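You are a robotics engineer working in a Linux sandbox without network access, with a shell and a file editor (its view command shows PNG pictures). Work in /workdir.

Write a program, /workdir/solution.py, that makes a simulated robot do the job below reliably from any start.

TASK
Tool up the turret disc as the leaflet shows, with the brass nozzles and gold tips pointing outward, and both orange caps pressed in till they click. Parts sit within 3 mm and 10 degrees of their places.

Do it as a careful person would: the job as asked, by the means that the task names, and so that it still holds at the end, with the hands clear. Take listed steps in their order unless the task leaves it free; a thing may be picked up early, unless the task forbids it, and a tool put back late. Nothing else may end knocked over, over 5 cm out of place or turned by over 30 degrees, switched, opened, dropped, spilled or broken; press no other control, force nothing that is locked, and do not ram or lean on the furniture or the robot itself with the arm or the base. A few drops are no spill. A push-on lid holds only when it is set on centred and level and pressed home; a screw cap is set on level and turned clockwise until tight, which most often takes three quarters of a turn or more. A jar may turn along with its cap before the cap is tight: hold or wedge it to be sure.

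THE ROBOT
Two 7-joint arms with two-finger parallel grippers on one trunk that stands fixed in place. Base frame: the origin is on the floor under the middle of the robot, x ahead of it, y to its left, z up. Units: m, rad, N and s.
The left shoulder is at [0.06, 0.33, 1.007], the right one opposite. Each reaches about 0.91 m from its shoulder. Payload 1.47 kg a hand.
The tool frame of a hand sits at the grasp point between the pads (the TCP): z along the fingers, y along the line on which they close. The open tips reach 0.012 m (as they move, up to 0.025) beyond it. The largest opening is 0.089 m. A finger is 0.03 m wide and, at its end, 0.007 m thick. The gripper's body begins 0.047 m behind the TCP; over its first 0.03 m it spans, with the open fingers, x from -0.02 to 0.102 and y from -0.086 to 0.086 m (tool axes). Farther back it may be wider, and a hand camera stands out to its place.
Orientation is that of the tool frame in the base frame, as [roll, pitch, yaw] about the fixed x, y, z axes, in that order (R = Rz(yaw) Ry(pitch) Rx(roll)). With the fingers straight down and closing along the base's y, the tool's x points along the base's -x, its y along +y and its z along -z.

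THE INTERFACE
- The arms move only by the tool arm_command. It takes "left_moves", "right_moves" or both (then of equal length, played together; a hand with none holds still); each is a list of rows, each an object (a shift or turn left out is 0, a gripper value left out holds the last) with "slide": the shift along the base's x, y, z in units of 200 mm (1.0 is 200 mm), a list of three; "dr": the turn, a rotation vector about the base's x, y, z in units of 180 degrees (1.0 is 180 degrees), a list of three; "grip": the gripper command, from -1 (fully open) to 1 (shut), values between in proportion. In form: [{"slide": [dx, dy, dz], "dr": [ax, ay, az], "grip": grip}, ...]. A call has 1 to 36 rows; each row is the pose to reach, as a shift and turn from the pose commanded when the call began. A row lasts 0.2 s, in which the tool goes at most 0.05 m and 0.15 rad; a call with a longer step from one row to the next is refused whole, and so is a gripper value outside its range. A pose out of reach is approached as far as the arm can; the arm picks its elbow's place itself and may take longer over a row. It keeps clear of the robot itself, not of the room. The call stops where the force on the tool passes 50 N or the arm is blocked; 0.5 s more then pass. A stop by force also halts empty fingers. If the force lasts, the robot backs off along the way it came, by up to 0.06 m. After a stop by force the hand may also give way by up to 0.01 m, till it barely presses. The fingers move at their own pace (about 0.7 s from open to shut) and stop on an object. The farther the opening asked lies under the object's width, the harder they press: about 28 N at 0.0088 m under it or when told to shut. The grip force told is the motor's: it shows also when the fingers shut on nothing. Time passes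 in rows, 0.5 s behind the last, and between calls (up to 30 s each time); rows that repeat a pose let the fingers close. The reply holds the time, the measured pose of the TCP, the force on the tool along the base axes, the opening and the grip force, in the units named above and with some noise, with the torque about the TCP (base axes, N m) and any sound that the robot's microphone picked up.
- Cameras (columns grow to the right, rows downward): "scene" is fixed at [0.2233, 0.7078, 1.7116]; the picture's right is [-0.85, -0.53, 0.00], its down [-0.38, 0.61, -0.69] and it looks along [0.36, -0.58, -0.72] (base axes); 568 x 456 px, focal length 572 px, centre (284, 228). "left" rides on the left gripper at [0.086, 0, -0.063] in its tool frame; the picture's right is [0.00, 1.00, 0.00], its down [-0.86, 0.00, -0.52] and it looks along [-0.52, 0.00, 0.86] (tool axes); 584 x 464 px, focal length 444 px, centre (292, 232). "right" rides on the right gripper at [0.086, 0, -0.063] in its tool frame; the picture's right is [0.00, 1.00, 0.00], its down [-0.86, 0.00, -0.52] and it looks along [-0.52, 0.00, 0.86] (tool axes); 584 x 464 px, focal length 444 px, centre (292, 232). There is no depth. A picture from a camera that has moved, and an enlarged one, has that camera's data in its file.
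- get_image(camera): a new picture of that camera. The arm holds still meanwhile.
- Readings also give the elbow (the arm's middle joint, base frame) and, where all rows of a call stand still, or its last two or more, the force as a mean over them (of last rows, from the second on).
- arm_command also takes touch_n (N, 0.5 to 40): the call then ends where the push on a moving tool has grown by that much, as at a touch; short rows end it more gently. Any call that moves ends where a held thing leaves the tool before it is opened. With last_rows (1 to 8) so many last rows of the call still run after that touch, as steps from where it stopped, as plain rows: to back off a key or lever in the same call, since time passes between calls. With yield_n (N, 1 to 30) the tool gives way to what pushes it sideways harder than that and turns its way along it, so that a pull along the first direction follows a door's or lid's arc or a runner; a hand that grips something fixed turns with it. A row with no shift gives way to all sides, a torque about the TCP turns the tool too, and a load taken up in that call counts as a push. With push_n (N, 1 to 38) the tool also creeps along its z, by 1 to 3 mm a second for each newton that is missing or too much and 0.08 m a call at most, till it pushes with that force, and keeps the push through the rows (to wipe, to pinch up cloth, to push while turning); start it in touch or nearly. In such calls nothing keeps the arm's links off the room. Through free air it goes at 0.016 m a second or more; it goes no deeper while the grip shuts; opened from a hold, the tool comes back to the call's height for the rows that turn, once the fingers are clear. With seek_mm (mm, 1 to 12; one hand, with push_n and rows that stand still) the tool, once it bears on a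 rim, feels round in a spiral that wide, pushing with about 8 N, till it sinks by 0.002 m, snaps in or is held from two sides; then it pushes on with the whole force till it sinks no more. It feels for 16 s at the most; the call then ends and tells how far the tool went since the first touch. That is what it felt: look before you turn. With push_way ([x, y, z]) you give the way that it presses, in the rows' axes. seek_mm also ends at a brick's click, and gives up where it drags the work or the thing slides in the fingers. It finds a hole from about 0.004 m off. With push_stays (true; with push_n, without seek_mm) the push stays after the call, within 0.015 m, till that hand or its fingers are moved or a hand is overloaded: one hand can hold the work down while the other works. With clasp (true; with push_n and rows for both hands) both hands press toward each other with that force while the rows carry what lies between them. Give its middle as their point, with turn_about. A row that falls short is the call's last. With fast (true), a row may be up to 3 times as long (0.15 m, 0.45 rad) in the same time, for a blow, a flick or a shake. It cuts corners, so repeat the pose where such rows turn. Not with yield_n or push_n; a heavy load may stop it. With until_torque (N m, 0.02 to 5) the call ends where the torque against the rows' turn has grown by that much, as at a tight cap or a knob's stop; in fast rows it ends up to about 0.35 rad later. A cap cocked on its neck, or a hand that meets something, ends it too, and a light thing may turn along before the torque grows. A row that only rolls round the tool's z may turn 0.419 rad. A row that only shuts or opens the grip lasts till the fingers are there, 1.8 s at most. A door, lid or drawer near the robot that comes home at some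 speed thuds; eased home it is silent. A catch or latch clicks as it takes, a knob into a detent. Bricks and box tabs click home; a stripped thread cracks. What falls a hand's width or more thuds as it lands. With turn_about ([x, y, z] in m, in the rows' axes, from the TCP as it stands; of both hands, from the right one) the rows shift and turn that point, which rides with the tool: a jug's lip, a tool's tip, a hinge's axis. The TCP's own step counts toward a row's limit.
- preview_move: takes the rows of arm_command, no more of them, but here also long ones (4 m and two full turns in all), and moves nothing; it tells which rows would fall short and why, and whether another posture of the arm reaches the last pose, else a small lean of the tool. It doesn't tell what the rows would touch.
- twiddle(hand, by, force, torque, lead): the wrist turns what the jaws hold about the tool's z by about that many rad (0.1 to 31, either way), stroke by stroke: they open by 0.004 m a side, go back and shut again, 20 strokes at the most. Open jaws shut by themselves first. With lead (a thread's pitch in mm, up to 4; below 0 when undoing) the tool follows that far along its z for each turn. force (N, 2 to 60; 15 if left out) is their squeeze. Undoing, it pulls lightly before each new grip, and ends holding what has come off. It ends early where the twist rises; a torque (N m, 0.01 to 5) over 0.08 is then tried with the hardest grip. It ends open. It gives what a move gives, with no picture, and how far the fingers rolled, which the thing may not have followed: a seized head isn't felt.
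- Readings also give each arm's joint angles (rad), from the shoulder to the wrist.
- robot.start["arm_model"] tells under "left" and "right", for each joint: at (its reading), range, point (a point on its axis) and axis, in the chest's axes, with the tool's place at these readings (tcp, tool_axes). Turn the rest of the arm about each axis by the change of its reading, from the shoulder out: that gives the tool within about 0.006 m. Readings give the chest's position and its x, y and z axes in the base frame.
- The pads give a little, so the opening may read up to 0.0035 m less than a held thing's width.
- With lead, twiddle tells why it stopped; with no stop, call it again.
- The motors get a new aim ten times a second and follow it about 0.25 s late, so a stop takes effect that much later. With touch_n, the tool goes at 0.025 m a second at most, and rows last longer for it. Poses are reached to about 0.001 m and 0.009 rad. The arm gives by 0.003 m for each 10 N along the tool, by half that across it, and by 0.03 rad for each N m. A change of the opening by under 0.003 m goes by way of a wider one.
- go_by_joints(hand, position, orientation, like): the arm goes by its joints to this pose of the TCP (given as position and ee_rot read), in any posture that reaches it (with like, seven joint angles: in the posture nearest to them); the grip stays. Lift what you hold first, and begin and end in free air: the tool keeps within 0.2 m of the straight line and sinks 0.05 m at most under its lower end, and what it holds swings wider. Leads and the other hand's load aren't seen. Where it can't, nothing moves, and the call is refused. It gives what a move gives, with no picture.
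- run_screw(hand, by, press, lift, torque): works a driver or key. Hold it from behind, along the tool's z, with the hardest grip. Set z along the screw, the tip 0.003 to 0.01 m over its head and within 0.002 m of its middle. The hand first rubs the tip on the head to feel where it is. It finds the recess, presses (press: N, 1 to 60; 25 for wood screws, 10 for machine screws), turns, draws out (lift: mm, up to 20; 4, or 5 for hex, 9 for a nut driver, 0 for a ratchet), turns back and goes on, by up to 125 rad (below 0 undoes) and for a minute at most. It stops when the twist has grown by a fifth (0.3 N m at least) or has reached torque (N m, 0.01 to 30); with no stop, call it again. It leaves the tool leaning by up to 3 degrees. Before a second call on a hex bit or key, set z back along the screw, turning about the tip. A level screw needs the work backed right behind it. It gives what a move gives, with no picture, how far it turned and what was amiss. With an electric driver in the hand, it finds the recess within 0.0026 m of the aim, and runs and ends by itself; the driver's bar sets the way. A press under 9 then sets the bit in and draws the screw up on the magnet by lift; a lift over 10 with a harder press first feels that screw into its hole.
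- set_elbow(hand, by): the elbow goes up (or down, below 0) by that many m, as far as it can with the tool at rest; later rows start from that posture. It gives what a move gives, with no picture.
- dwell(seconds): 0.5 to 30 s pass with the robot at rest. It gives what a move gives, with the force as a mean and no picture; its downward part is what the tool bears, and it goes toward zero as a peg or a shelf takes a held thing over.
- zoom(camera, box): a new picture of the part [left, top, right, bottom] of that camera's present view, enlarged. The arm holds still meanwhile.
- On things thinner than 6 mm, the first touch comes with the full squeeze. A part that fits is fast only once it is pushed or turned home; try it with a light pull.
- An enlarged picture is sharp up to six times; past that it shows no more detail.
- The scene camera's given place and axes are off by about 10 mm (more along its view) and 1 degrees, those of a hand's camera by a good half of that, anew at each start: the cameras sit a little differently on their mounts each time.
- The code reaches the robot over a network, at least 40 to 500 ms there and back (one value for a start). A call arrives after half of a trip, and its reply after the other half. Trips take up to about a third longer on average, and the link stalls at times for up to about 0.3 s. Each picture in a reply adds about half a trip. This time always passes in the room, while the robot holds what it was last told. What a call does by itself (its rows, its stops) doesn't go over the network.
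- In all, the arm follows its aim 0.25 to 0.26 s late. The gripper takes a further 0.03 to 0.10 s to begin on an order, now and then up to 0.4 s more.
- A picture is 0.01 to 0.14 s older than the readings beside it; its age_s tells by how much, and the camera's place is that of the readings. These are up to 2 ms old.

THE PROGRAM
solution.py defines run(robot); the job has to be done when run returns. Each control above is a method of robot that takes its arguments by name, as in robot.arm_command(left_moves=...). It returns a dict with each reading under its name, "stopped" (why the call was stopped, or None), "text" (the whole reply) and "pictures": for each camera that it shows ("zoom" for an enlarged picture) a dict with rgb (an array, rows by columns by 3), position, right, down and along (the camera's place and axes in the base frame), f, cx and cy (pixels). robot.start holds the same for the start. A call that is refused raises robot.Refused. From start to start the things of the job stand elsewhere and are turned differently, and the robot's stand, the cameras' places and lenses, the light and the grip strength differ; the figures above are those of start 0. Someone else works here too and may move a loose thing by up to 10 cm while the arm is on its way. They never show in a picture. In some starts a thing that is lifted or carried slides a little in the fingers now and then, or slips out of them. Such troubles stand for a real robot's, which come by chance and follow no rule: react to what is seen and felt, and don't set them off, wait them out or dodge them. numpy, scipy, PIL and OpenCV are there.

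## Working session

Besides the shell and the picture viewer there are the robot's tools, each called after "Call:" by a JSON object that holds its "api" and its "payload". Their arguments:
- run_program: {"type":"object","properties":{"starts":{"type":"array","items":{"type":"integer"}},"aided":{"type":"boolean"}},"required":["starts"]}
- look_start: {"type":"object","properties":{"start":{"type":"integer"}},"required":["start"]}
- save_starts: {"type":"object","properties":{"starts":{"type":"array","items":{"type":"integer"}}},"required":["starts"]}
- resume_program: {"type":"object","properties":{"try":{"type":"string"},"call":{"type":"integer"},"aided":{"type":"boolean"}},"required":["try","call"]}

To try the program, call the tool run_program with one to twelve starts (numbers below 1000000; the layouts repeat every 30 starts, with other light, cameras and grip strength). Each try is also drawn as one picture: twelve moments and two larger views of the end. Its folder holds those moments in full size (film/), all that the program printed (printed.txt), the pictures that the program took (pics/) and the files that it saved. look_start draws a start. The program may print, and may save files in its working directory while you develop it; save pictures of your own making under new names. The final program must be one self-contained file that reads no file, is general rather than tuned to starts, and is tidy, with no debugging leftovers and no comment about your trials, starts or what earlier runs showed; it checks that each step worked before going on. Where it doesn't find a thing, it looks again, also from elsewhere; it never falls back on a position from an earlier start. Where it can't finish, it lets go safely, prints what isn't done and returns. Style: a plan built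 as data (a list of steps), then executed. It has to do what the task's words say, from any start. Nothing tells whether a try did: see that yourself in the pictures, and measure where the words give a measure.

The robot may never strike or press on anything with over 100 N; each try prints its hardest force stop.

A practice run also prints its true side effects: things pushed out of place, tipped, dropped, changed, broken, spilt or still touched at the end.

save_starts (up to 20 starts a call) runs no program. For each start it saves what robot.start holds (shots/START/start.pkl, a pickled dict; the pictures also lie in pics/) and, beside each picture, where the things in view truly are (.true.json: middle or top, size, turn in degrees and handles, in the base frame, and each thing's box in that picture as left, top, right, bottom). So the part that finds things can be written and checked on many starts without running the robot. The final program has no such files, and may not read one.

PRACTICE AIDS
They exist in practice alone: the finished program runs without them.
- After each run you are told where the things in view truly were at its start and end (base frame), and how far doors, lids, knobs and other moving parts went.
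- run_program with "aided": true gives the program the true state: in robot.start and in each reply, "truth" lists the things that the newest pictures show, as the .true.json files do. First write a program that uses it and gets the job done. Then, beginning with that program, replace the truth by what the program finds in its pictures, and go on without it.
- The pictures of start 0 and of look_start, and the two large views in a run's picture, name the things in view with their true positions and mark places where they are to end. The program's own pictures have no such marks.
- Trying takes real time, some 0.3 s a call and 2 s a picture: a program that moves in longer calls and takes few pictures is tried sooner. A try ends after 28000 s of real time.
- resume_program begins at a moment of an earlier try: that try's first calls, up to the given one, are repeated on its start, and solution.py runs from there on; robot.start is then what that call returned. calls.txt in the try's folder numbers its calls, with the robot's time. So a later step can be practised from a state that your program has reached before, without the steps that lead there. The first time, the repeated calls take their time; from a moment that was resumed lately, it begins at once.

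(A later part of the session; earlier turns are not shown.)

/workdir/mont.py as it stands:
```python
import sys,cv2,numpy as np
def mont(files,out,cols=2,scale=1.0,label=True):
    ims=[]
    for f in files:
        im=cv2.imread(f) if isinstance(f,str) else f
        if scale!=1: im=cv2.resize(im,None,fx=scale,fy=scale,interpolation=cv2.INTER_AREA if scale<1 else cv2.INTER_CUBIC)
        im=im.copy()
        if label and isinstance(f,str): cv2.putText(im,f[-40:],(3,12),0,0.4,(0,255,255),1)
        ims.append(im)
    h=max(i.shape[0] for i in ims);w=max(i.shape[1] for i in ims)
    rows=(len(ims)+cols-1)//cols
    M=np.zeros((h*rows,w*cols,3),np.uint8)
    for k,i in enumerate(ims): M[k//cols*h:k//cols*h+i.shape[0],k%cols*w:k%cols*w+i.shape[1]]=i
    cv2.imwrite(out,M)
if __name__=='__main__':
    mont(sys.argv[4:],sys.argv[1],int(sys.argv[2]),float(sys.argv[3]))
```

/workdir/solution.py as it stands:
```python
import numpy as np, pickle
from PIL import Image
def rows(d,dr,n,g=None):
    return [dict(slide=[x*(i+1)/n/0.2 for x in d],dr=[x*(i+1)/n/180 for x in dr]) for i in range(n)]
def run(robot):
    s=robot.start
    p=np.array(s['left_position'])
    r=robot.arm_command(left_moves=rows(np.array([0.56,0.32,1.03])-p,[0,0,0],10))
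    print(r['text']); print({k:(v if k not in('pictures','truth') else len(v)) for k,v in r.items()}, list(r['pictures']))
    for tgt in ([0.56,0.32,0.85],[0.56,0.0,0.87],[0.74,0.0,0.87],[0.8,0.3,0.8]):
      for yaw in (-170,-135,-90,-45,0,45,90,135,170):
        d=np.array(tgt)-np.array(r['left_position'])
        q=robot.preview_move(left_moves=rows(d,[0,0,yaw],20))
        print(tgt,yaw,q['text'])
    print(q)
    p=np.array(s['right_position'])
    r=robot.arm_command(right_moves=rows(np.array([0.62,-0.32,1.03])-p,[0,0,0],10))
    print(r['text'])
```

```bash
cd /workdir; cut -c1-420 runs/004_start0/printed.txt | head -70; ls runs/004_start0/pics; head -5 runs/004_start0/calls.txt
```

```text
time: 3.9
left_position: [0.5595, 0.3215, 1.0293]
left_ee_rot: [3.14, -0.002, -3.14]
left_force: [-0.2, -0.2, 0.2]
left_wrist_torque: [-0.04, 0.0, 0.04]
left_finger_gap: 0.0888
left_grip_force: 0.0
left_joint angles: [-1.929, -0.925, 1.337, 1.707, 0.894, 1.674, 2.534]
left_elbow: [0.1892, 0.1359, 1.1906]
right_position: [0.4466, -0.6721, 1.0495]
right_ee_rot: [3.142, 0.0, 3.142]
right_force: [-0.6, 0.1, 0.5]
right_wrist_torque: [-0.02, 0.01, 0.01]
right_finger_gap: 0.0892
right_grip_force: 0.0
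right_joint angles: [-0.632, 0.127, -0.099, 1.653, 0.012, 1.363, 2.407]
right_elbow: [0.1299, -0.3864, 1.2913]
left joints allow a turn about the tool's z of: [6.109, -0.698]
chest position: [0.0001, -0.0, 1.0071]
chest axes: [[1.0, -0.0001, 0.0], [0.0001, 1.0, 0.0], [0.0, 0.0, 1.0]]
{'stopped': None, 'text': "time: 3.9\nleft_position: [0.5595, 0.3215, 1.0293]\nleft_ee_rot: [3.14, -0.002, -3.14]\nleft_force: [-0.2, -0.2, 0.2]\nleft_wrist_torque: [-0.04, 0.0, 0.04]\nleft_finger_gap: 0.0888\nleft_grip_force: 0.0\nleft_joint angles: [-1.929, -0.925, 1.337, 1.707, 0.894, 1.674, 2.534]\nleft_elbow: [0.1892, 0.1359, 1.1906]\nright_position: [0.4466, -0.6721, 1.0495]\nright_ee_rot: [3.142, 0.0, 3.142]\n
[0.56, 0.32, 0.85] -170 every row is in reach
[0.56, 0.32, 0.85] -135 every row is in reach
[0.56, 0.32, 0.85] -90 every row is in reach
[0.56, 0.32, 0.85] -45 every row is in reach
[0.56, 0.32, 0.85] 0 every row is in reach
[0.56, 0.32, 0.85] 45 left hand would fall short: row 19, 20 (row 19: joint 7 at its end (1 is at the shoulder); short by 0.004 m and 0.017 rad; another posture of the arm reaches the last pose)
[0.56, 0.32, 0.85] 90 left hand would fall short: row 10, 11, 12, 13, 14, 15, 16, 17, 18, 19, 20 (row 10: joint 7 at its end (1 is at the shoulder); short by 0.003 m and 0.052 rad; another posture of the arm reaches the last pose)
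[0.56, 0.32, 0.85] 135 left hand would fall short: row 7, 8, 9, 10, 11, 12, 13, 14, 15, 16, 17, 18, 19, 20 (row 7: joint 7 at its end (1 is at the shoulder); short by 0.006 m and 0.087 rad; another posture of the arm reaches the last pose)
[0.56, 0.32, 0.85] 170 left hand would fall short: row 6, 7, 8, 9, 10, 11, 12, 13, 14, 15, 16, 17, 18, 19, 20 (row 6: joint 7 at its end (1 is at the shoulder); short by 0.008 m and 0.14 rad; another posture of the arm reaches the last pose)
[0.56, 0.0, 0.87] -170 every row is in reach
[0.56, 0.0, 0.87] -135 every row is in reach
[0.56, 0.0, 0.87] -90 every row is in reach
[0.56, 0.0, 0.87] -45 every row is in reach
[0.56, 0.0, 0.87] 0 every row is in reach
[0.56, 0.0, 0.87] 45 left hand would fall short: row 11, 12, 13, 14, 15, 16, 17, 18, 19, 20 (row 11: joint 7 at its end (1 is at the shoulder); short by 0.019 m and 0.052 rad; another posture of the arm reaches the last pose)
[0.56, 0.0, 0.87] 90 left hand would fall short: row 7, 8, 9, 10, 11, 12, 13, 14, 15, 16, 17, 18, 19, 20 (row 7: joint 7 at its end (1 is at the shoulder); short by 0.009 m and 0.035 rad; another posture of the arm reaches the last pose)
[0.56, 0.0, 0.87] 135 left hand would fall short: row 5, 6, 7, 8, 9, 10, 11, 12, 13, 14, 15, 16, 17, 18, 19, 20 (row 5: joint 7 at its end (1 is at the shoulder); short by 0.003 m and 0.017 rad; another posture of the arm reaches the last pose)
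[0.56, 0.0, 0.87] 170 left hand would fall short: row 5, 6, 7, 8, 9, 10, 11, 12, 13, 14, 15, 16, 17, 18, 19, 20 (row 5: joint 7 at its end (1 is at the shoulder); short by 0.016 m and 0.14 rad; another posture of the arm reaches the last pose)
[0.74, 0.0, 0.87] -170 left hand would fall short: row 18, 19, 20 (row 18: the arm is stretched; short by 0.021 m and 0.157 rad; no clear posture reaches the last pose from here; it does with the tool turned by [0.087, -0.524, 0.0] rad about the base axes)
[0.74, 0.0, 0.87] -135 left hand would fall short: row 18, 19, 20 (row 18: the arm is stretched; short by 0.021 m and 0.122 rad; no clear posture reaches the last pose from here; it does with the tool turned by [0.0, -0.524, 0.0] rad about the base axes)
[0.74, 0.0, 0.87] -90 left hand would fall short: row 18, 19, 20 (row 18: the arm is stretched; short by 0.022 m and 0.087 rad; no clear posture reaches the last pose from here; it does with the tool turned by [0.0, -0.524, 0.0] rad about the base axes)
[0.74, 0.0, 0.87] -45 left hand would fall short: row 18, 19, 20 (row 18: the arm is stretched; short by 0.021 m and 0.035 rad; no clear posture reaches the last pose from here; it does with the tool turned by [0.0, -0.524, 0.0] rad about the base axes)
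[0.74, 0.0, 0.87] 0 left hand would fall short: row 15, 16, 17, 18, 19, 20 (row 15: joint 7 at its end (1 is at the shoulder); short by 0.016 m and 0.0 rad; no clear posture reaches the last pose from here; it does with the tool turned by [0.0, -0.524, 0.0] rad about the base axes)
[0.74, 0.0, 0.87] 45 left hand would fall short: row 9, 10, 11, 12, 13, 14, 15, 16, 17, 18, 19, 20 (row 9: joint 7 at its end (1 is at the shoulder); short by 0.015 m and 0.035 rad; no clear posture reaches the last pose from here; it does with the tool turned by [-0.367, -0.367, 0.0] rad about the base axes)
[0.74, 0.0, 0.87] 90 left hand would fall short: row 6, 7, 8, 9, 10, 11, 12, 13, 14, 15, 16, 17, 18, 19, 20 (row 6: joint 7 at its end (1 is at the shoulder); short by 0.006 m and 0.017 rad; no clear posture reaches the last pose from here; it does with the tool turned by [0.0, -0.524, 0.0] rad about the base axes)
[0.74, 0.0, 0.87] 135 left hand would fall short: row 5, 6, 7, 8, 9, 10, 11, 12, 13, 14, 15, 16, 17, 18, 19, 20 (row 5: joint 7 at its end (1 is at the shoulder); short by 0.014 m and 0.087 rad; no clear posture reaches the last pose from here; it does with the tool turned by [0.0, -0.524, 0.0] rad about the base axes)
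[0.74, 0.0, 0.87] 170 left hand would fall short: row 4, 5, 6, 7, 8, 9, 10, 11, 12, 13, 14, 15, 16, 17, 18, 19, 20 (row 4: joint 7 at its end (1 is at the shoulder); short by 0.006 m and 0.052 rad; no clear posture reaches the last pose from here; it does with the tool turned by [-0.087, -0.524, 0.0] rad about the base axes)
[0.8, 0.3, 0.8] -170 left hand would fall short: row 19, 20 (row 19: the arm is stretched; short by 0.01 m and 0.087 rad; no clear posture reaches the last pose from here; it does with the tool turned by [0.087, -0.524, 0.0] rad about the base axes)
[0.8, 0.3, 0.8] -135 left hand would fall short: row 19, 20 (row 19: the arm is stretched; short by 0.009 m and 0.052 rad; no clear posture reaches the last pose from here; it does with the tool turned by [0.367, -0.367, 0.0] rad about the base axes)
[0.8, 0.3, 0.8] -90 left hand would fall short: row 19, 20 (row 19: the arm is stretched; short by 0.009 m and 0.035 rad; no clear posture reaches the last pose from here; it does with the tool turned by [0.367, -0.367, 0.0] rad about the base axes)
[0.8, 0.3, 0.8] -45 left hand would fall short: row 19, 20 (row 19: the arm is stretched; short by 0.01 m and 0.017 rad; no clear posture reaches the last pose from here; it does with the tool turned by [0.367, -0.367, 0.0] rad about the base axes)
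[0.8, 0.3, 0.8] 0 left hand would fall short: row 19, 20 (row 19: joint 7 at its end (1 is at the shoulder); short by 0.01 m and 0.0 rad; no clear posture reaches the last pose from here; it does with the tool turned by [0.367, -0.367, 0.0] rad about the base axes)
[0.8, 0.3, 0.8] 45 left hand would fall short: row 12, 13, 14, 15, 16, 17, 18, 19, 20 (row 12: joint 7 at its end (1 is at the shoulder); short by 0.01 m and 0.017 rad; no clear posture reaches the last pose from here; it does with the tool turned by [-0.367, -0.367, 0.0] rad about the base axes)
[0.8, 0.3, 0.8] 90 left hand would fall short: row 8, 9, 10, 11, 12, 13, 14, 15, 16, 17, 18, 19, 20 (row 8: joint 7 at its end (1 is at the shoulder); short by 0.015 m and 0.07 rad; no clear posture reaches the last pose from here; it does with the tool turned by [0.0, -0.524, 0.0] rad about the base axes)
[0.8, 0.3, 0.8] 135 left hand would fall short: row 6, 7, 8, 9, 10, 11, 12, 13, 14, 15, 16, 17, 18, 19, 20 (row 6: joint 7 at its end (1 is at the shoulder); short by 0.014 m and 0.105 rad; no clear posture reaches the last pose from here; it does with the tool turned by [0.367, -0.367, 0.0] rad about the base axes)
[0.8, 0.3, 0.8] 170 left hand would fall short: row 5, 6, 7, 8, 9, 10, 11, 12, 13, 14, 15, 16, 17, 18, 19, 20 (row 5: joint 7 at its end (1 is at the shoulder); short by 0.013 m and 0.105 rad; no clear posture reaches the last pose from here; it does with the tool turned by [0.297, -0.436, 0.0] rad about the base axes)
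{'stopped': None, 'text': 'left hand would fall short: row 5, 6, 7, 8, 9, 10, 11, 12, 13, 14, 15, 16, 17, 18, 19, 20 (row 5: joint 7 at its end (1 is at the shoulder); short by 0.013 m and 0.105 rad; no clear posture reaches the last pose from here; it does with the tool turned by [0.297, -0.436, 0.0] rad about the base axes)', 'left hand would fall short': 'row 5, 6, 7, 8, 9, 10, 11, 12, 13, 14, 15, 16, 17, 18, 19, 
time: 13.2
left_position: [0.5595, 0.3211, 1.0293]
left_ee_rot: [-3.141, 0.0, 3.141]
left_force: [0.2, -0.2, 0.3]
left_wrist_torque: [-0.01, -0.02, 0.0]
left_finger_gap: 0.0888
left_grip_force: 0.0
left_joint angles: [-1.927, -0.925, 1.335, 1.709, 0.895, 1.672, 2.534]
left_elbow: [0.1892, 0.1359, 1.1906]
right_position: [0.6189, -0.3205, 1.0294]
right_ee_rot: [3.142, 0.0, 3.142]
right_force: [0.4, 0.1, 0.2]
000_left.json
000_left.png
000_right.json
000_right.png
000_scene.json
000_scene.png
1 3.9 s arm_command
2 4.0 s preview_move
3 4.2 s preview_move
4 4.3 s preview_move
5 4.5 s preview_move
```

View /workdir/runs/004_start0/film.png

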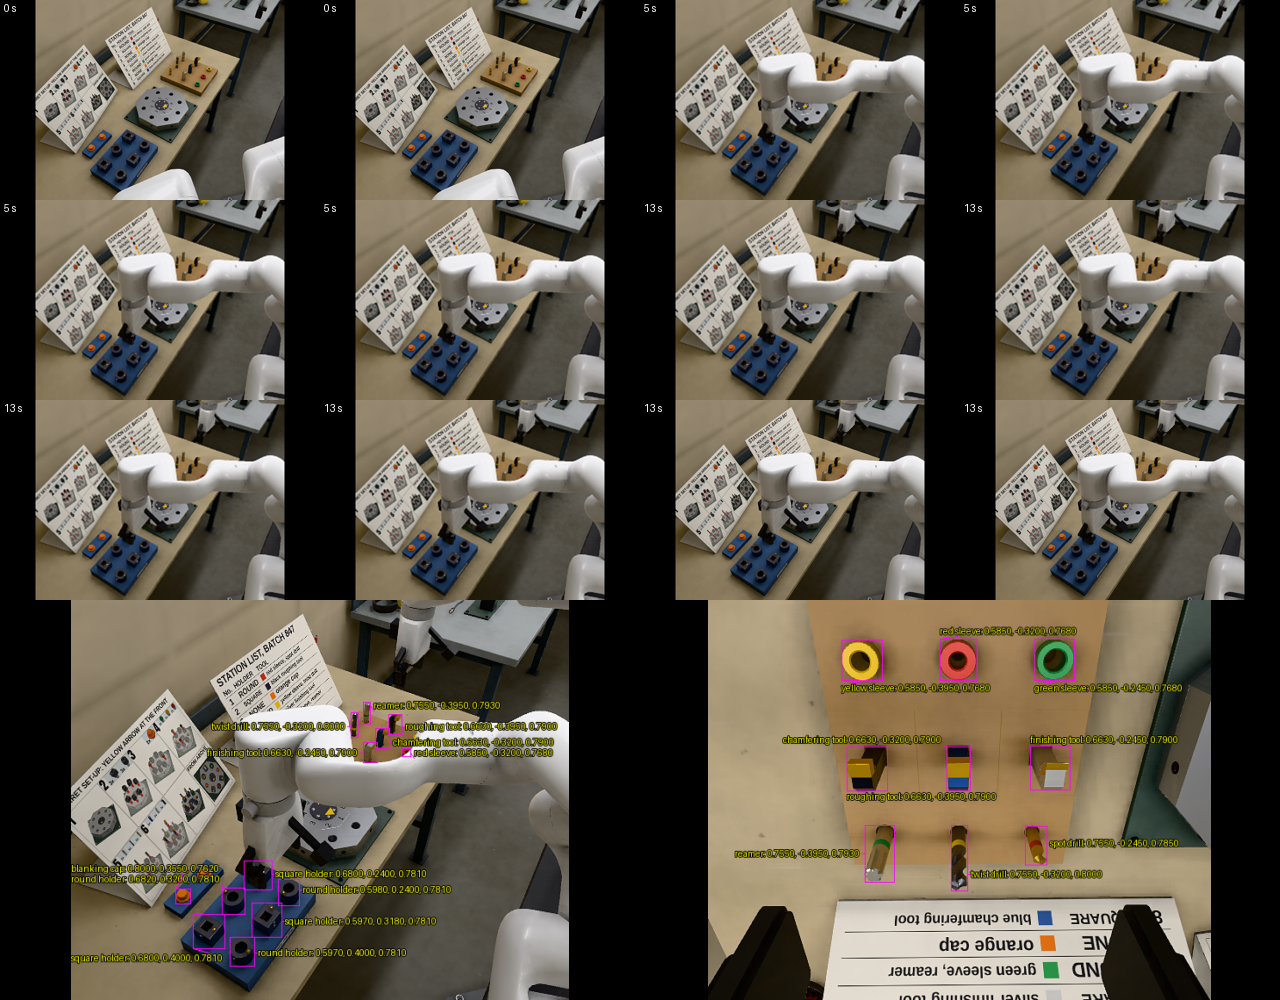

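```bash
mkdir -p /workdir/dev; cd /workdir; cat > dev/base.py <<'E'
import numpy as np, pickle, cv2
from scipy.spatial.transform import Rotation as Rot
def hand_axes(h,l):
    h,l=np.radians([h,l])
    x=np.array([np.cos(l)*np.cos(h),np.cos(l)*np.sin(h),np.sin(l)])
    z=np.array([np.sin(l)*np.cos(h),np.sin(l)*np.sin(h),-np.cos(l)])
    return np.column_stack([x,np.cross(z,x),z])
LOG=[]
class Arm:
    def __init__(s,robot,side):
        s.robot,s.side=robot,side; s.take(robot.start)
    def take(s,r):
        s.r=r; s.p=np.array(r[s.side+'_position']); s.R=Rot.from_euler('xyz',r[s.side+'_ee_rot']).as_matrix()
        s.q=np.array(r[s.side+'_joint angles']); s.f=np.array(r[s.side+'_force']); s.gap=r[s.side+'_finger_gap']
        return r
    def show(s,t=''):
        r=s.r
        print(t,s.side,'t',r['time'],'p',s.p,'rot',r[s.side+'_ee_rot'],'F',s.f,'T',r[s.side+'_wrist_torque'],'gap',s.gap,r[s.side+'_grip_force'],'q',s.q,r['stopped'],{k:v for k,v in r.items() if not any(k.startswith(a) for a in ('left_','right_','chest','time','text','stopped','pictures','truth','arm_model'))})
    def cmd(s,rows,**k):
        return s.take(s.robot.arm_command(**{s.side+'_moves':rows},**k))
    def go(s,p,R=None,grip=None,step=0.04,hold=2,**k):
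        d=np.array(p)-s.p
        w=np.zeros(3) if R is None else Rot.from_matrix(R@s.R.T).as_rotvec()
        n=int(max(1,np.ceil(np.linalg.norm(d)/step),np.ceil(np.linalg.norm(w)/0.13)))
        rows=[dict(slide=list(d*min(1,(i+1)/n)/0.2),dr=list(w*min(1,(i+1)/n)/np.pi)) for i in range(n+hold)]
        if grip is not None:
            for r in rows: r['grip']=grip
        return s.cmd(rows,**k)
    def joints(s,p,R,like):
        return s.take(s.robot.go_by_joints(hand=s.side,position=list(p),orientation=list(Rot.from_matrix(R).as_euler('xyz')),like=like))
    def cam_to(s,c,h,l):
        R=hand_axes(h,l); return s.go(np.array(c)-R@[0.086,0,-0.063],R)
    def pic(s,name,box=None,cam=None):
        cam=cam or s.side
        r=s.robot.get_image(camera=cam) if box is None else s.robot.zoom(camera=cam,box=box)
        p=r['pictures'][cam if box is None else 'zoom']
        p=dict(p,name=name,side=cam,tcp=s.p,R=s.R,truth=r.get('truth'),keys=list(r))
        LOG.append(p); cv2.imwrite(name+'.png',p['rgb'][...,::-1]); pickle.dump(LOG,open('log.pkl','wb'))
        return p
E
cat > dev/e1.py <<'E'
def run(robot):
    L,R=Arm(robot,'left'),Arm(robot,'right')
    L.joints([0.5,0.36,1.05],hand_axes(0,30),[0,-0.2,0,1.9,0,1.0,0]); L.show()
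    R.joints([0.5,-0.36,1.05],hand_axes(0,30),[0,-0.2,0,1.9,0,1.0,0]); R.show()
    for A,sg in ((L,1),(R,-1)):
        n=A.side[0]
        A.cam_to([0.66,0.30*sg,1.17],0,31);A.show();A.pic(n+'_wide')
        A.cam_to([0.68,0.32*sg,1.03],0,31);A.show();A.pic(n+'_tray')
        A.cam_to([0.64,0.0,1.10],-20*sg,31);A.show();A.pic(n+'_d0')
        for i,(c,h,l) in enumerate([([0.64,0,1.03],0,31),([0.64,0.0,1.03],-70*sg,31),([0.66,0.02*sg,1.03],50*sg,31),([0.56,0.04*sg,1.0],-25*sg,55),([0.70,-0.02*sg,1.03],-25*sg,15)]):
            A.cam_to(c,h,l);A.show();A.pic(n+f'_d{i+1}')
        A.cam_to([0.5,0.40*sg,1.15],0,31);A.show()
    print(LOG[-1]['keys'])
E
cat dev/base.py dev/e1.py > solution.py
```

```text
(no output)
```

Call:
{"api": "run_program", "payload": {"starts": [0]}}

```text
start 0: the program ran to its end; ended at 64 s after 36 calls; force stops 0; side effects: none; picture: runs/005_start0/film.png
truly, at the start (base frame, m): round holder middle [0.597, 0.4, 0.781], turned -180.0 degrees; square holder middle [0.597, 0.318, 0.781], turned -90.0 degrees; round holder middle [0.598, 0.24, 0.781], turned 90.0 degrees; square holder middle [0.68, 0.4, 0.781], turned -180.0 degrees; round holder middle [0.682, 0.32, 0.781], turned 0.0 degrees; square holder middle [0.68, 0.24, 0.781], turned -180.0 degrees; red sleeve middle [0.585, -0.32, 0.768], turned -90.0 degrees; spot drill middle [0.755, -0.245, 0.785], turned -90.0 degrees; yellow sleeve middle [0.585, -0.395, 0.768], turned -90.0 degrees; twist drill middle [0.755, -0.32, 0.8], turned -90.0 degrees; green sleeve middle [0.585, -0.245, 0.768], turned -90.0 degrees; reamer middle [0.755, -0.395, 0.793], turned -90.0 degrees; roughing tool middle [0.663, -0.395, 0.79], turned -180.0 degrees; finishing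 tool middle [0.663, -0.245, 0.79], turned -180.0 degrees; chamfering tool middle [0.663, -0.32, 0.79], turned -180.0 degrees; blanking cap middle [0.8, 0.355, 0.762], turned 180.0 degrees
truly, at the end (base frame, m): round holder middle [0.597, 0.4, 0.781], turned -180.0 degrees; square holder middle [0.597, 0.318, 0.781], turned -90.0 degrees; round holder middle [0.598, 0.24, 0.781], turned 90.0 degrees; square holder middle [0.68, 0.4, 0.781], turned -180.0 degrees; round holder middle [0.682, 0.32, 0.781], turned 0.0 degrees; square holder middle [0.68, 0.24, 0.781], turned -180.0 degrees; red sleeve middle [0.585, -0.32, 0.768], turned -90.0 degrees; spot drill middle [0.755, -0.245, 0.785], turned -90.0 degrees; yellow sleeve middle [0.585, -0.395, 0.768], turned -90.0 degrees; twist drill middle [0.755, -0.32, 0.8], turned -90.0 degrees; green sleeve middle [0.585, -0.245, 0.768], turned -90.0 degrees; reamer middle [0.755, -0.395, 0.793], turned -90.0 degrees; roughing tool middle [0.663, -0.395, 0.79], turned -180.0 degrees; finishing tool middle [0.663, -0.245, 0.79], turned -180.0 degrees; chamfering tool middle [0.663, -0.32, 0.79], turned -180.0 degrees; blanking cap middle [0.8, 0.355, 0.762], turned 180.0 degrees
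t [3.14, -0.536, 0.0] F [ 0.  -0.4 -0.3] T [-0.03, -0.03, 0.03] gap 0.0888 0.1 q [-0.735 -0.702  0.431  2.531  0.616  0.822 -0.653] None {"left joints allow a turn about the tool's z of": [3.665, -4.014]}
 right t 37.5 p [ 0.6198 -0.2996  1.0711] rot [3.138, -0.539, 0.002] F [0.9 0.1 0.5] T [-0.01, -0.01, 0.02] gap 0.0892 0.0 q [-0.668 -0.133  0.703  2.065  0.093  0.641 -0.005] None {"right joints allow a turn about the tool's z of": [3.665, -3.142]}
 right t 39.7 p [ 0.6375 -0.3203  0.9321] rot [-3.14, -0.543, -0.002] F [-0.2  0.6 -0.8] T [0.02, 0.0, 0.01] gap 0.0892 0.1 q [-0.632  0.155  0.637  2.224 -0.305  0.26   0.25 ] None {"right joints allow a turn about the tool's z of": [2.967, -3.84]}
 right t 42.6 p [ 0.6013 -0.0145  1.0018] rot [-3.138, -0.539, 0.349] F [ 0.  -0.3  0. ] T [0.02, 0.01, 0.0] gap 0.0892 0.1 q [-0.232  0.26   0.833  1.913 -0.539  0.571  0.569] None {"right joints allow a turn about the tool's z of": [2.618, -4.014]}
 right t 44.6 p [5.989e-01 4.000e-04 9.311e-01] rot [3.138, -0.543, 0.002] F [ 0.5 -0.2  0.9] T [0.0, -0.02, 0.0] gap 0.0892 0.1 q [ 0.084  0.387  0.595  1.862 -0.894  0.674  1.237] None {"right joints allow a turn about the tool's z of": [1.92, -4.363]}
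 right t 47.9 p [ 0.6265 -0.0391  0.9329] rot [-3.14, -0.539, 1.218] F [0.  0.6 1.3] T [0.0, 0.0, -0.01] gap 0.0892 0.0 q [-0.627  0.812  1.236  1.798 -0.562  0.679 -0.51 ] None {"right joints allow a turn about the tool's z of": [4.189, -2.793]}
 right t 52.7 p [0.6331 0.012  0.9318] rot [3.136, -0.541, -0.871] F [ 0.4  0.4 -0.3] T [0.0, -0.03, 0.0] gap 0.0892 0.1 q [ 0.508  0.768  0.351  1.143 -0.796  1.391  1.845] None {"right joints allow a turn about the tool's z of": [1.222, -4.887]}
 right t 56.2 p [ 0.5627 -0.0394  0.8929] rot [-3.138, -0.962, 0.44] F [-0.2  0.5  0. ] T [-0.01, 0.02, 0.01] gap 0.0892 0.1 q [ 0.061  0.26   0.438  2.133 -2.677  0.216  2.623] None {"right joints allow a turn about the tool's z of": [2.094, -6.283]}
 right t 59.7 p [ 0.6393 -0.0078  0.9474] rot [3.142, -0.26, 0.438] F [-0.3 -1.1 -0.5] T [0.02, 0.03, 0.0] gap 0.0892 0.1 q [-0.169  0.695  0.944  1.487 -0.696  1.019  0.457] None {"right joints allow a turn about the tool's z of": [2.793, -3.665]}
 right t 63.6 p [ 0.4597 -0.4007  1.0513] rot [-3.138, -0.541, 0.002] F [-0.4 -0.4 -0.6] T [0.03, 0.0, -0.01] gap 0.0892 0.1 q [-0.721 -0.695  0.419  2.536  0.614  0.808 -0.656] None {"right joints allow a turn about the tool's z of": [4.014, -3.665]}
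['stopped', 'text', 'taken', 'pictures']
```

```bash
cd /workdir; cut -c1-220 runs/005_start0/printed.txt | head -11; d=runs/005_start0; python3 mont.py pics/m1.png 3 1 $d/l_wide.png $d/l_tray.png $d/l_d0.png $d/r_wide.png $d/r_tray.png $d/r_d0.png $d/l_d1.png $d/l_d2.png $d/l_d4.png
```

```text
 left t 3.9 p [0.5005 0.36   1.0501] rot [-3.14, -0.527, 0.0] F [-0.2  0.1  0.9] T [0.0, 0.03, 0.01] gap 0.0888 0.1 q [-0.548 -0.543  0.415  2.456  0.435  0.698 -0.396] None {}
 right t 7.9 p [ 0.4995 -0.3601  1.0498] rot [-3.14, -0.525, -0.002] F [ 1.3  0.6 -1.2] T [-0.02, 0.02, 0.02] gap 0.0892 0.1 q [-0.546 -0.543  0.412  2.459  0.436  0.7   -0.398] None {}
 left t 9.7 p [0.6178 0.3003 1.072 ] rot [3.136, -0.534, 0.005] F [-0.1  0.4 -0.7] T [0.02, 0.02, 0.01] gap 0.0888 0.0 q [-0.668 -0.14   0.698  2.065  0.11   0.651 -0.017] None {"left joints allow a turn about the tool's
 left t 11.9 p [0.6387 0.3195 0.9307] rot [-3.138, -0.543, -0.002] F [-0.1 -0.1  0.3] T [-0.01, -0.02, -0.02] gap 0.0888 0.1 q [-0.625  0.162  0.63   2.218 -0.332  0.26   0.271] None {"left joints allow a turn about the 
 left t 14.8 p [0.6004 0.0141 1.003 ] rot [-3.138, -0.543, -0.352] F [0.3 0.  0.1] T [-0.03, -0.01, -0.01] gap 0.0888 0.1 q [-0.225  0.253  0.827  1.915 -0.543  0.572  0.572] None {"left joints allow a turn about the too
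 left t 16.8 p [ 5.998e-01 -1.000e-04  9.324e-01] rot [-3.14, -0.543, -0.002] F [0.4 0.4 0.7] T [0.0, 0.03, -0.02] gap 0.0888 0.1 q [ 0.084  0.387  0.593  1.861 -0.892  0.672  1.234] None {"left joints allow a turn about
 left t 20.1 p [0.626  0.0392 0.9305] rot [3.133, -0.539, -1.216] F [-0.4 -0.1 -0.6] T [-0.03, -0.02, -0.02] gap 0.0888 0.1 q [-0.627  0.817  1.232  1.799 -0.559  0.675 -0.513] None {"left joints allow a turn about the t
 left t 24.9 p [ 0.6336 -0.0113  0.9318] rot [-3.138, -0.543, 0.869] F [-0.5  0.7 -0.1] T [0.01, -0.01, 0.01] gap 0.0888 0.0 q [ 0.496  0.77   0.37   1.145 -0.812  1.395  1.848] None {"left joints allow a turn about the 
 left t 28.4 p [0.5623 0.0385 0.8932] rot [3.136, -0.953, -0.428] F [ 0.   0.1 -0.2] T [0.02, -0.02, -0.02] gap 0.0888 0.0 q [ 0.099  0.255  0.398  2.129 -2.637  0.206  2.599] None {"left joints allow a turn about the to
 left t 31.7 p [0.6386 0.0084 0.9467] rot [-3.141, -0.269, -0.442] F [ 0.3 -0.1 -0.7] T [0.02, 0.02, 0.02] gap 0.0888 0.1 q [-0.176  0.686  0.944  1.504 -0.695  1.002  0.456] None {"left joints allow a turn about the too
 left t 35.6 p [0.459  0.3999 1.0522] rot [3.14, -0.536, 0.0] F [ 0.  -0.4 -0.3] T [-0.03, -0.03, 0.03] gap 0.0888 0.1 q [-0.735 -0.702  0.431  2.531  0.616  0.822 -0.653] None {"left joints allow a turn about the tool's
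```

View /workdir/pics/m1.png

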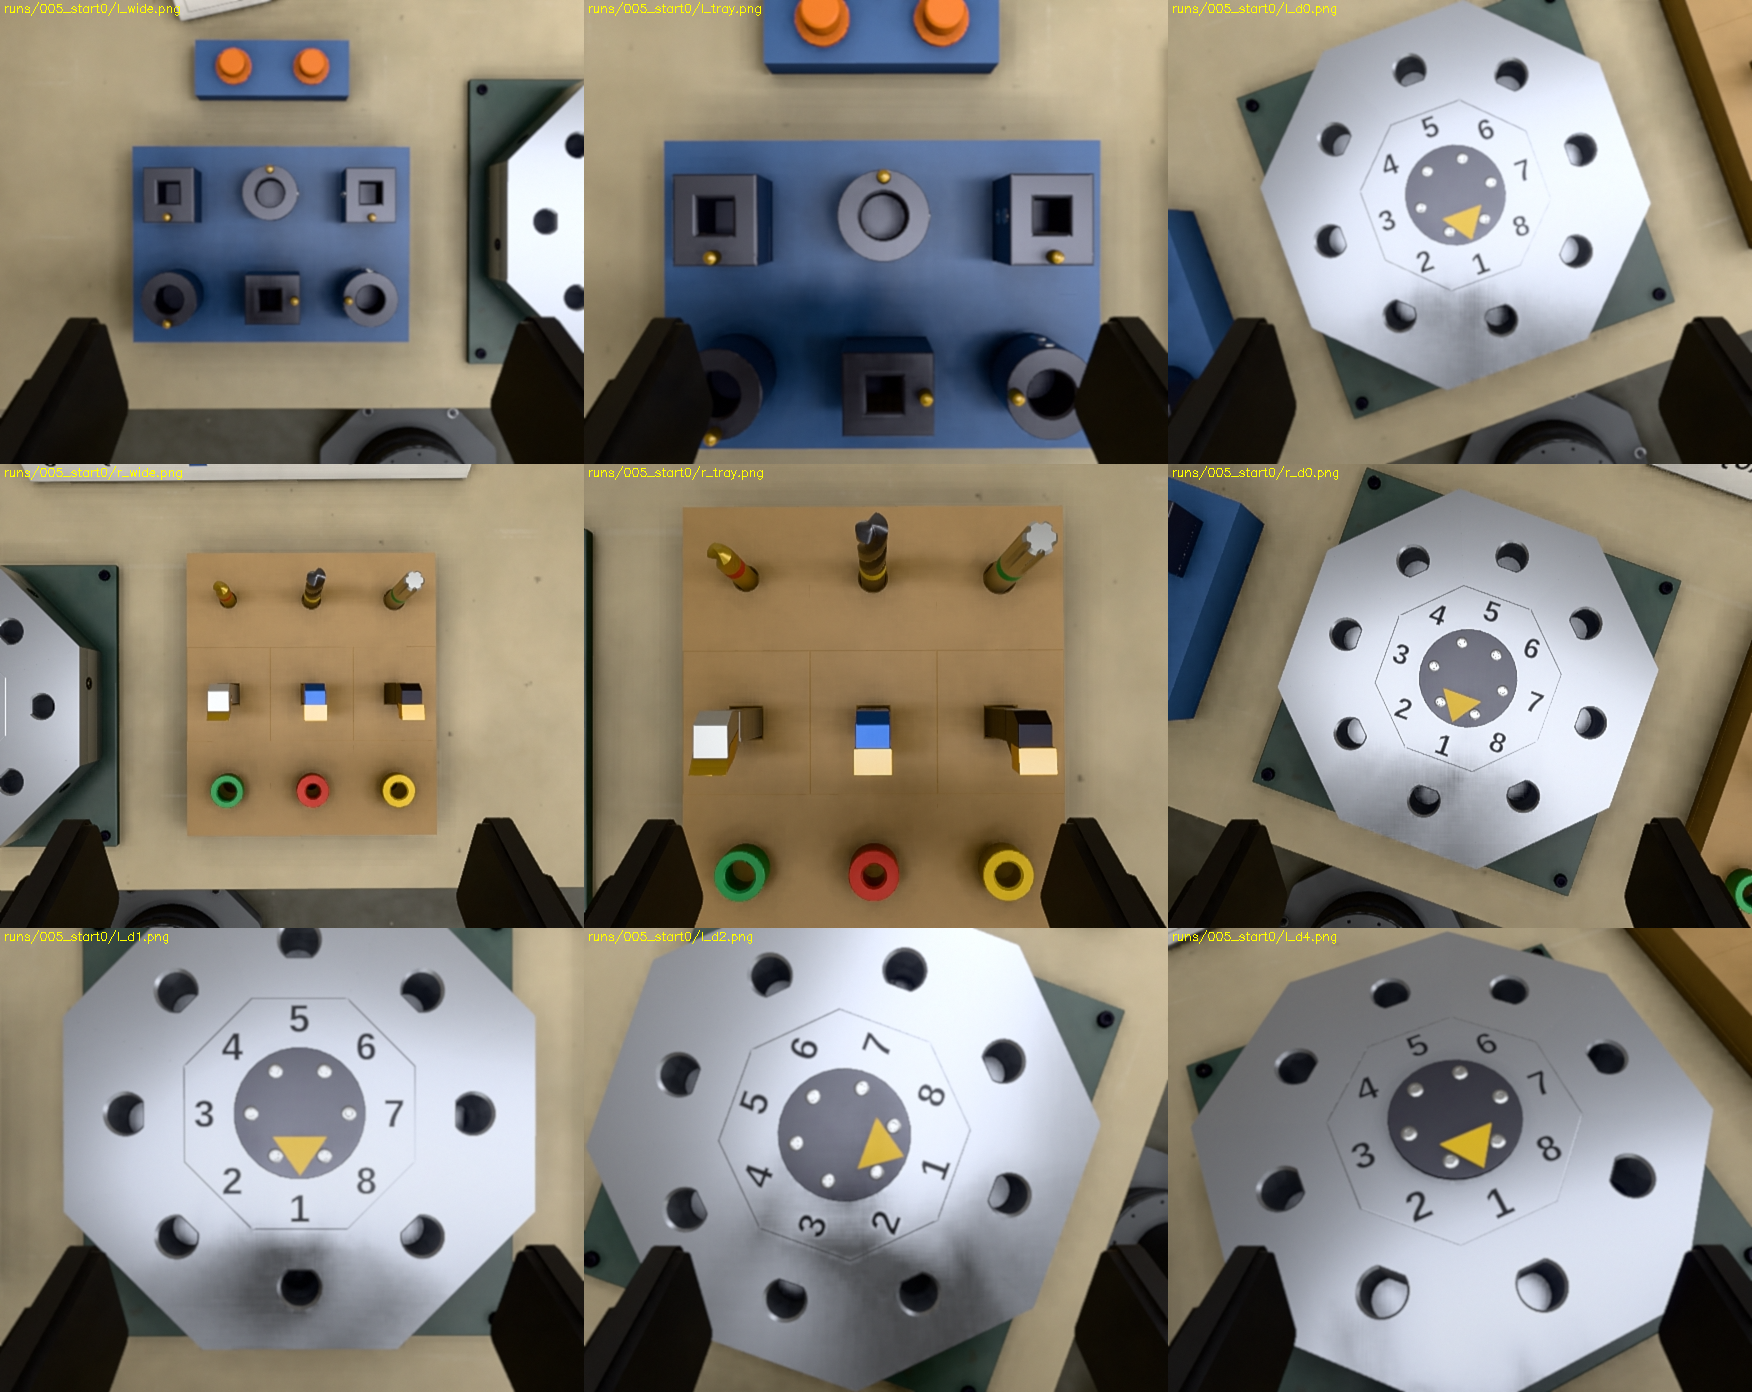

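```bash
cd /workdir; python3 - <<'E'
import cv2,pickle,numpy as np
from mont import mont
d='runs/005_start0/'
a=cv2.imread(d+'r_d1.png');b=cv2.imread(d+'r_d4.png')
mont([a,b],'pics/m1.png',2,1.7)
for p in pickle.load(open(d+'log.pkl','rb')):
    Rc=np.column_stack([p['right'],p['down'],p['along']])
    print(p['name'],p['position'],p['age_s'],(p['R'].T@(p['position']-p['tcp'])).round(4),(p['R'].T@Rc).round(4).ravel())
E
```

```text
l_wide [0.6604 0.3007 1.1701] 0.047 [ 0.0866  0.0002 -0.0628] [-1.00e-04 -8.56e-01 -5.17e-01  1.00e+00  1.00e-04 -4.00e-04  4.00e-04
 -5.17e-01  8.56e-01]
l_tray [0.6803 0.3193 1.0295] 0.028 [ 0.0867 -0.0001 -0.0631] [ 8.000e-04 -8.553e-01 -5.181e-01  1.000e+00  5.000e-04  6.000e-04
 -2.000e-04 -5.181e-01  8.553e-01]
l_d0 [ 6.3950e-01 -1.0000e-04  1.1018e+00] 0.03 [ 0.0867 -0.0004 -0.0631] [ 9.000e-04 -8.561e-01 -5.168e-01  1.000e+00  7.000e-04  5.000e-04
 -2.000e-04 -5.168e-01  8.561e-01]
l_d1 [ 6.4150e-01 -5.0000e-04  1.0312e+00] 0.044 [ 0.0868  0.0002 -0.063 ] [ 1.500e-03 -8.562e-01 -5.167e-01  1.000e+00  2.000e-03 -3.000e-04
  1.300e-03 -5.167e-01  8.562e-01]
l_d2 [6.4110e-01 3.0000e-04 1.0291e+00] 0.023 [ 0.0864 -0.0001 -0.0632] [ 2.000e-04 -8.565e-01 -5.163e-01  1.000e+00  3.000e-04 -1.000e-04
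  2.000e-04 -5.163e-01  8.564e-01]
l_d3 [0.6607 0.0195 1.0302] 0.024 [ 0.086   0.0006 -0.0631] [ 2.000e-04 -8.554e-01 -5.180e-01  9.999e-01  6.000e-04 -5.000e-04
  7.000e-04 -5.179e-01  8.554e-01]
l_d4 [0.5616 0.0395 1.    ] 0.046 [ 0.0864 -0.0003 -0.0627] [ 3.00e-04 -8.56e-01 -5.17e-01  1.00e+00  8.00e-04 -7.00e-04  1.10e-03
 -5.17e-01  8.56e-01]
l_d5 [ 0.6991 -0.0201  1.0304] 0.045 [ 0.0867 -0.0002 -0.0629] [ 6.000e-04 -8.556e-01 -5.175e-01  1.000e+00  1.000e-04  1.000e-03
 -8.000e-04 -5.175e-01  8.556e-01]
r_wide [ 0.6608 -0.299   1.1693] 0.031 [ 0.0856 -0.0003 -0.0632] [-0.     -0.8562 -0.5166  1.     -0.      0.     -0.     -0.5166  0.8562]
r_tray [ 0.6784 -0.3201  1.0305] 0.055 [ 0.0859 -0.0004 -0.0631] [ 1.300e-03 -8.554e-01 -5.180e-01  1.000e+00  1.300e-03  5.000e-04
  3.000e-04 -5.180e-01  8.554e-01]
r_d0 [ 6.4010e-01 -1.0000e-04  1.1003e+00] 0.034 [ 0.0861 -0.0005 -0.0633] [ 1.200e-03 -8.565e-01 -5.160e-01  1.000e+00  1.000e-03  7.000e-04
 -1.000e-04 -5.160e-01  8.566e-01]
r_d1 [0.64   0.0011 1.0297] 0.035 [ 0.0861 -0.0004 -0.0632] [ 4.000e-04 -8.555e-01 -5.178e-01  1.000e+00  1.000e-04  6.000e-04
 -5.000e-04 -5.178e-01  8.555e-01]
r_d2 [6.4030e-01 4.0000e-04 1.0311e+00] 0.047 [ 0.0863 -0.0008 -0.0628] [ 1.000e-03 -8.555e-01 -5.179e-01  1.000e+00  1.400e-03 -6.000e-04
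  1.200e-03 -5.179e-01  8.554e-01]
r_d3 [ 0.6599 -0.0192  1.0299] 0.048 [ 0.0858 -0.0001 -0.0629] [ 1.700e-03 -8.559e-01 -5.172e-01  1.000e+00  2.200e-03 -5.000e-04
  1.600e-03 -5.171e-01  8.559e-01]
r_d4 [ 0.5601 -0.0401  0.9995] 0.036 [ 0.0859 -0.0007 -0.0631] [ 1.100e-03 -8.557e-01 -5.174e-01  9.999e-01  1.100e-03  1.000e-04
  5.000e-04 -5.174e-01  8.558e-01]
r_d5 [0.7001 0.0213 1.0304] 0.035 [ 0.0865 -0.0006 -0.0629] [ 1.3000e-03 -8.5490e-01 -5.1870e-01  1.0001e+00  1.1000e-03  8.0000e-04
 -2.0000e-04 -5.1860e-01  8.5500e-01]
```

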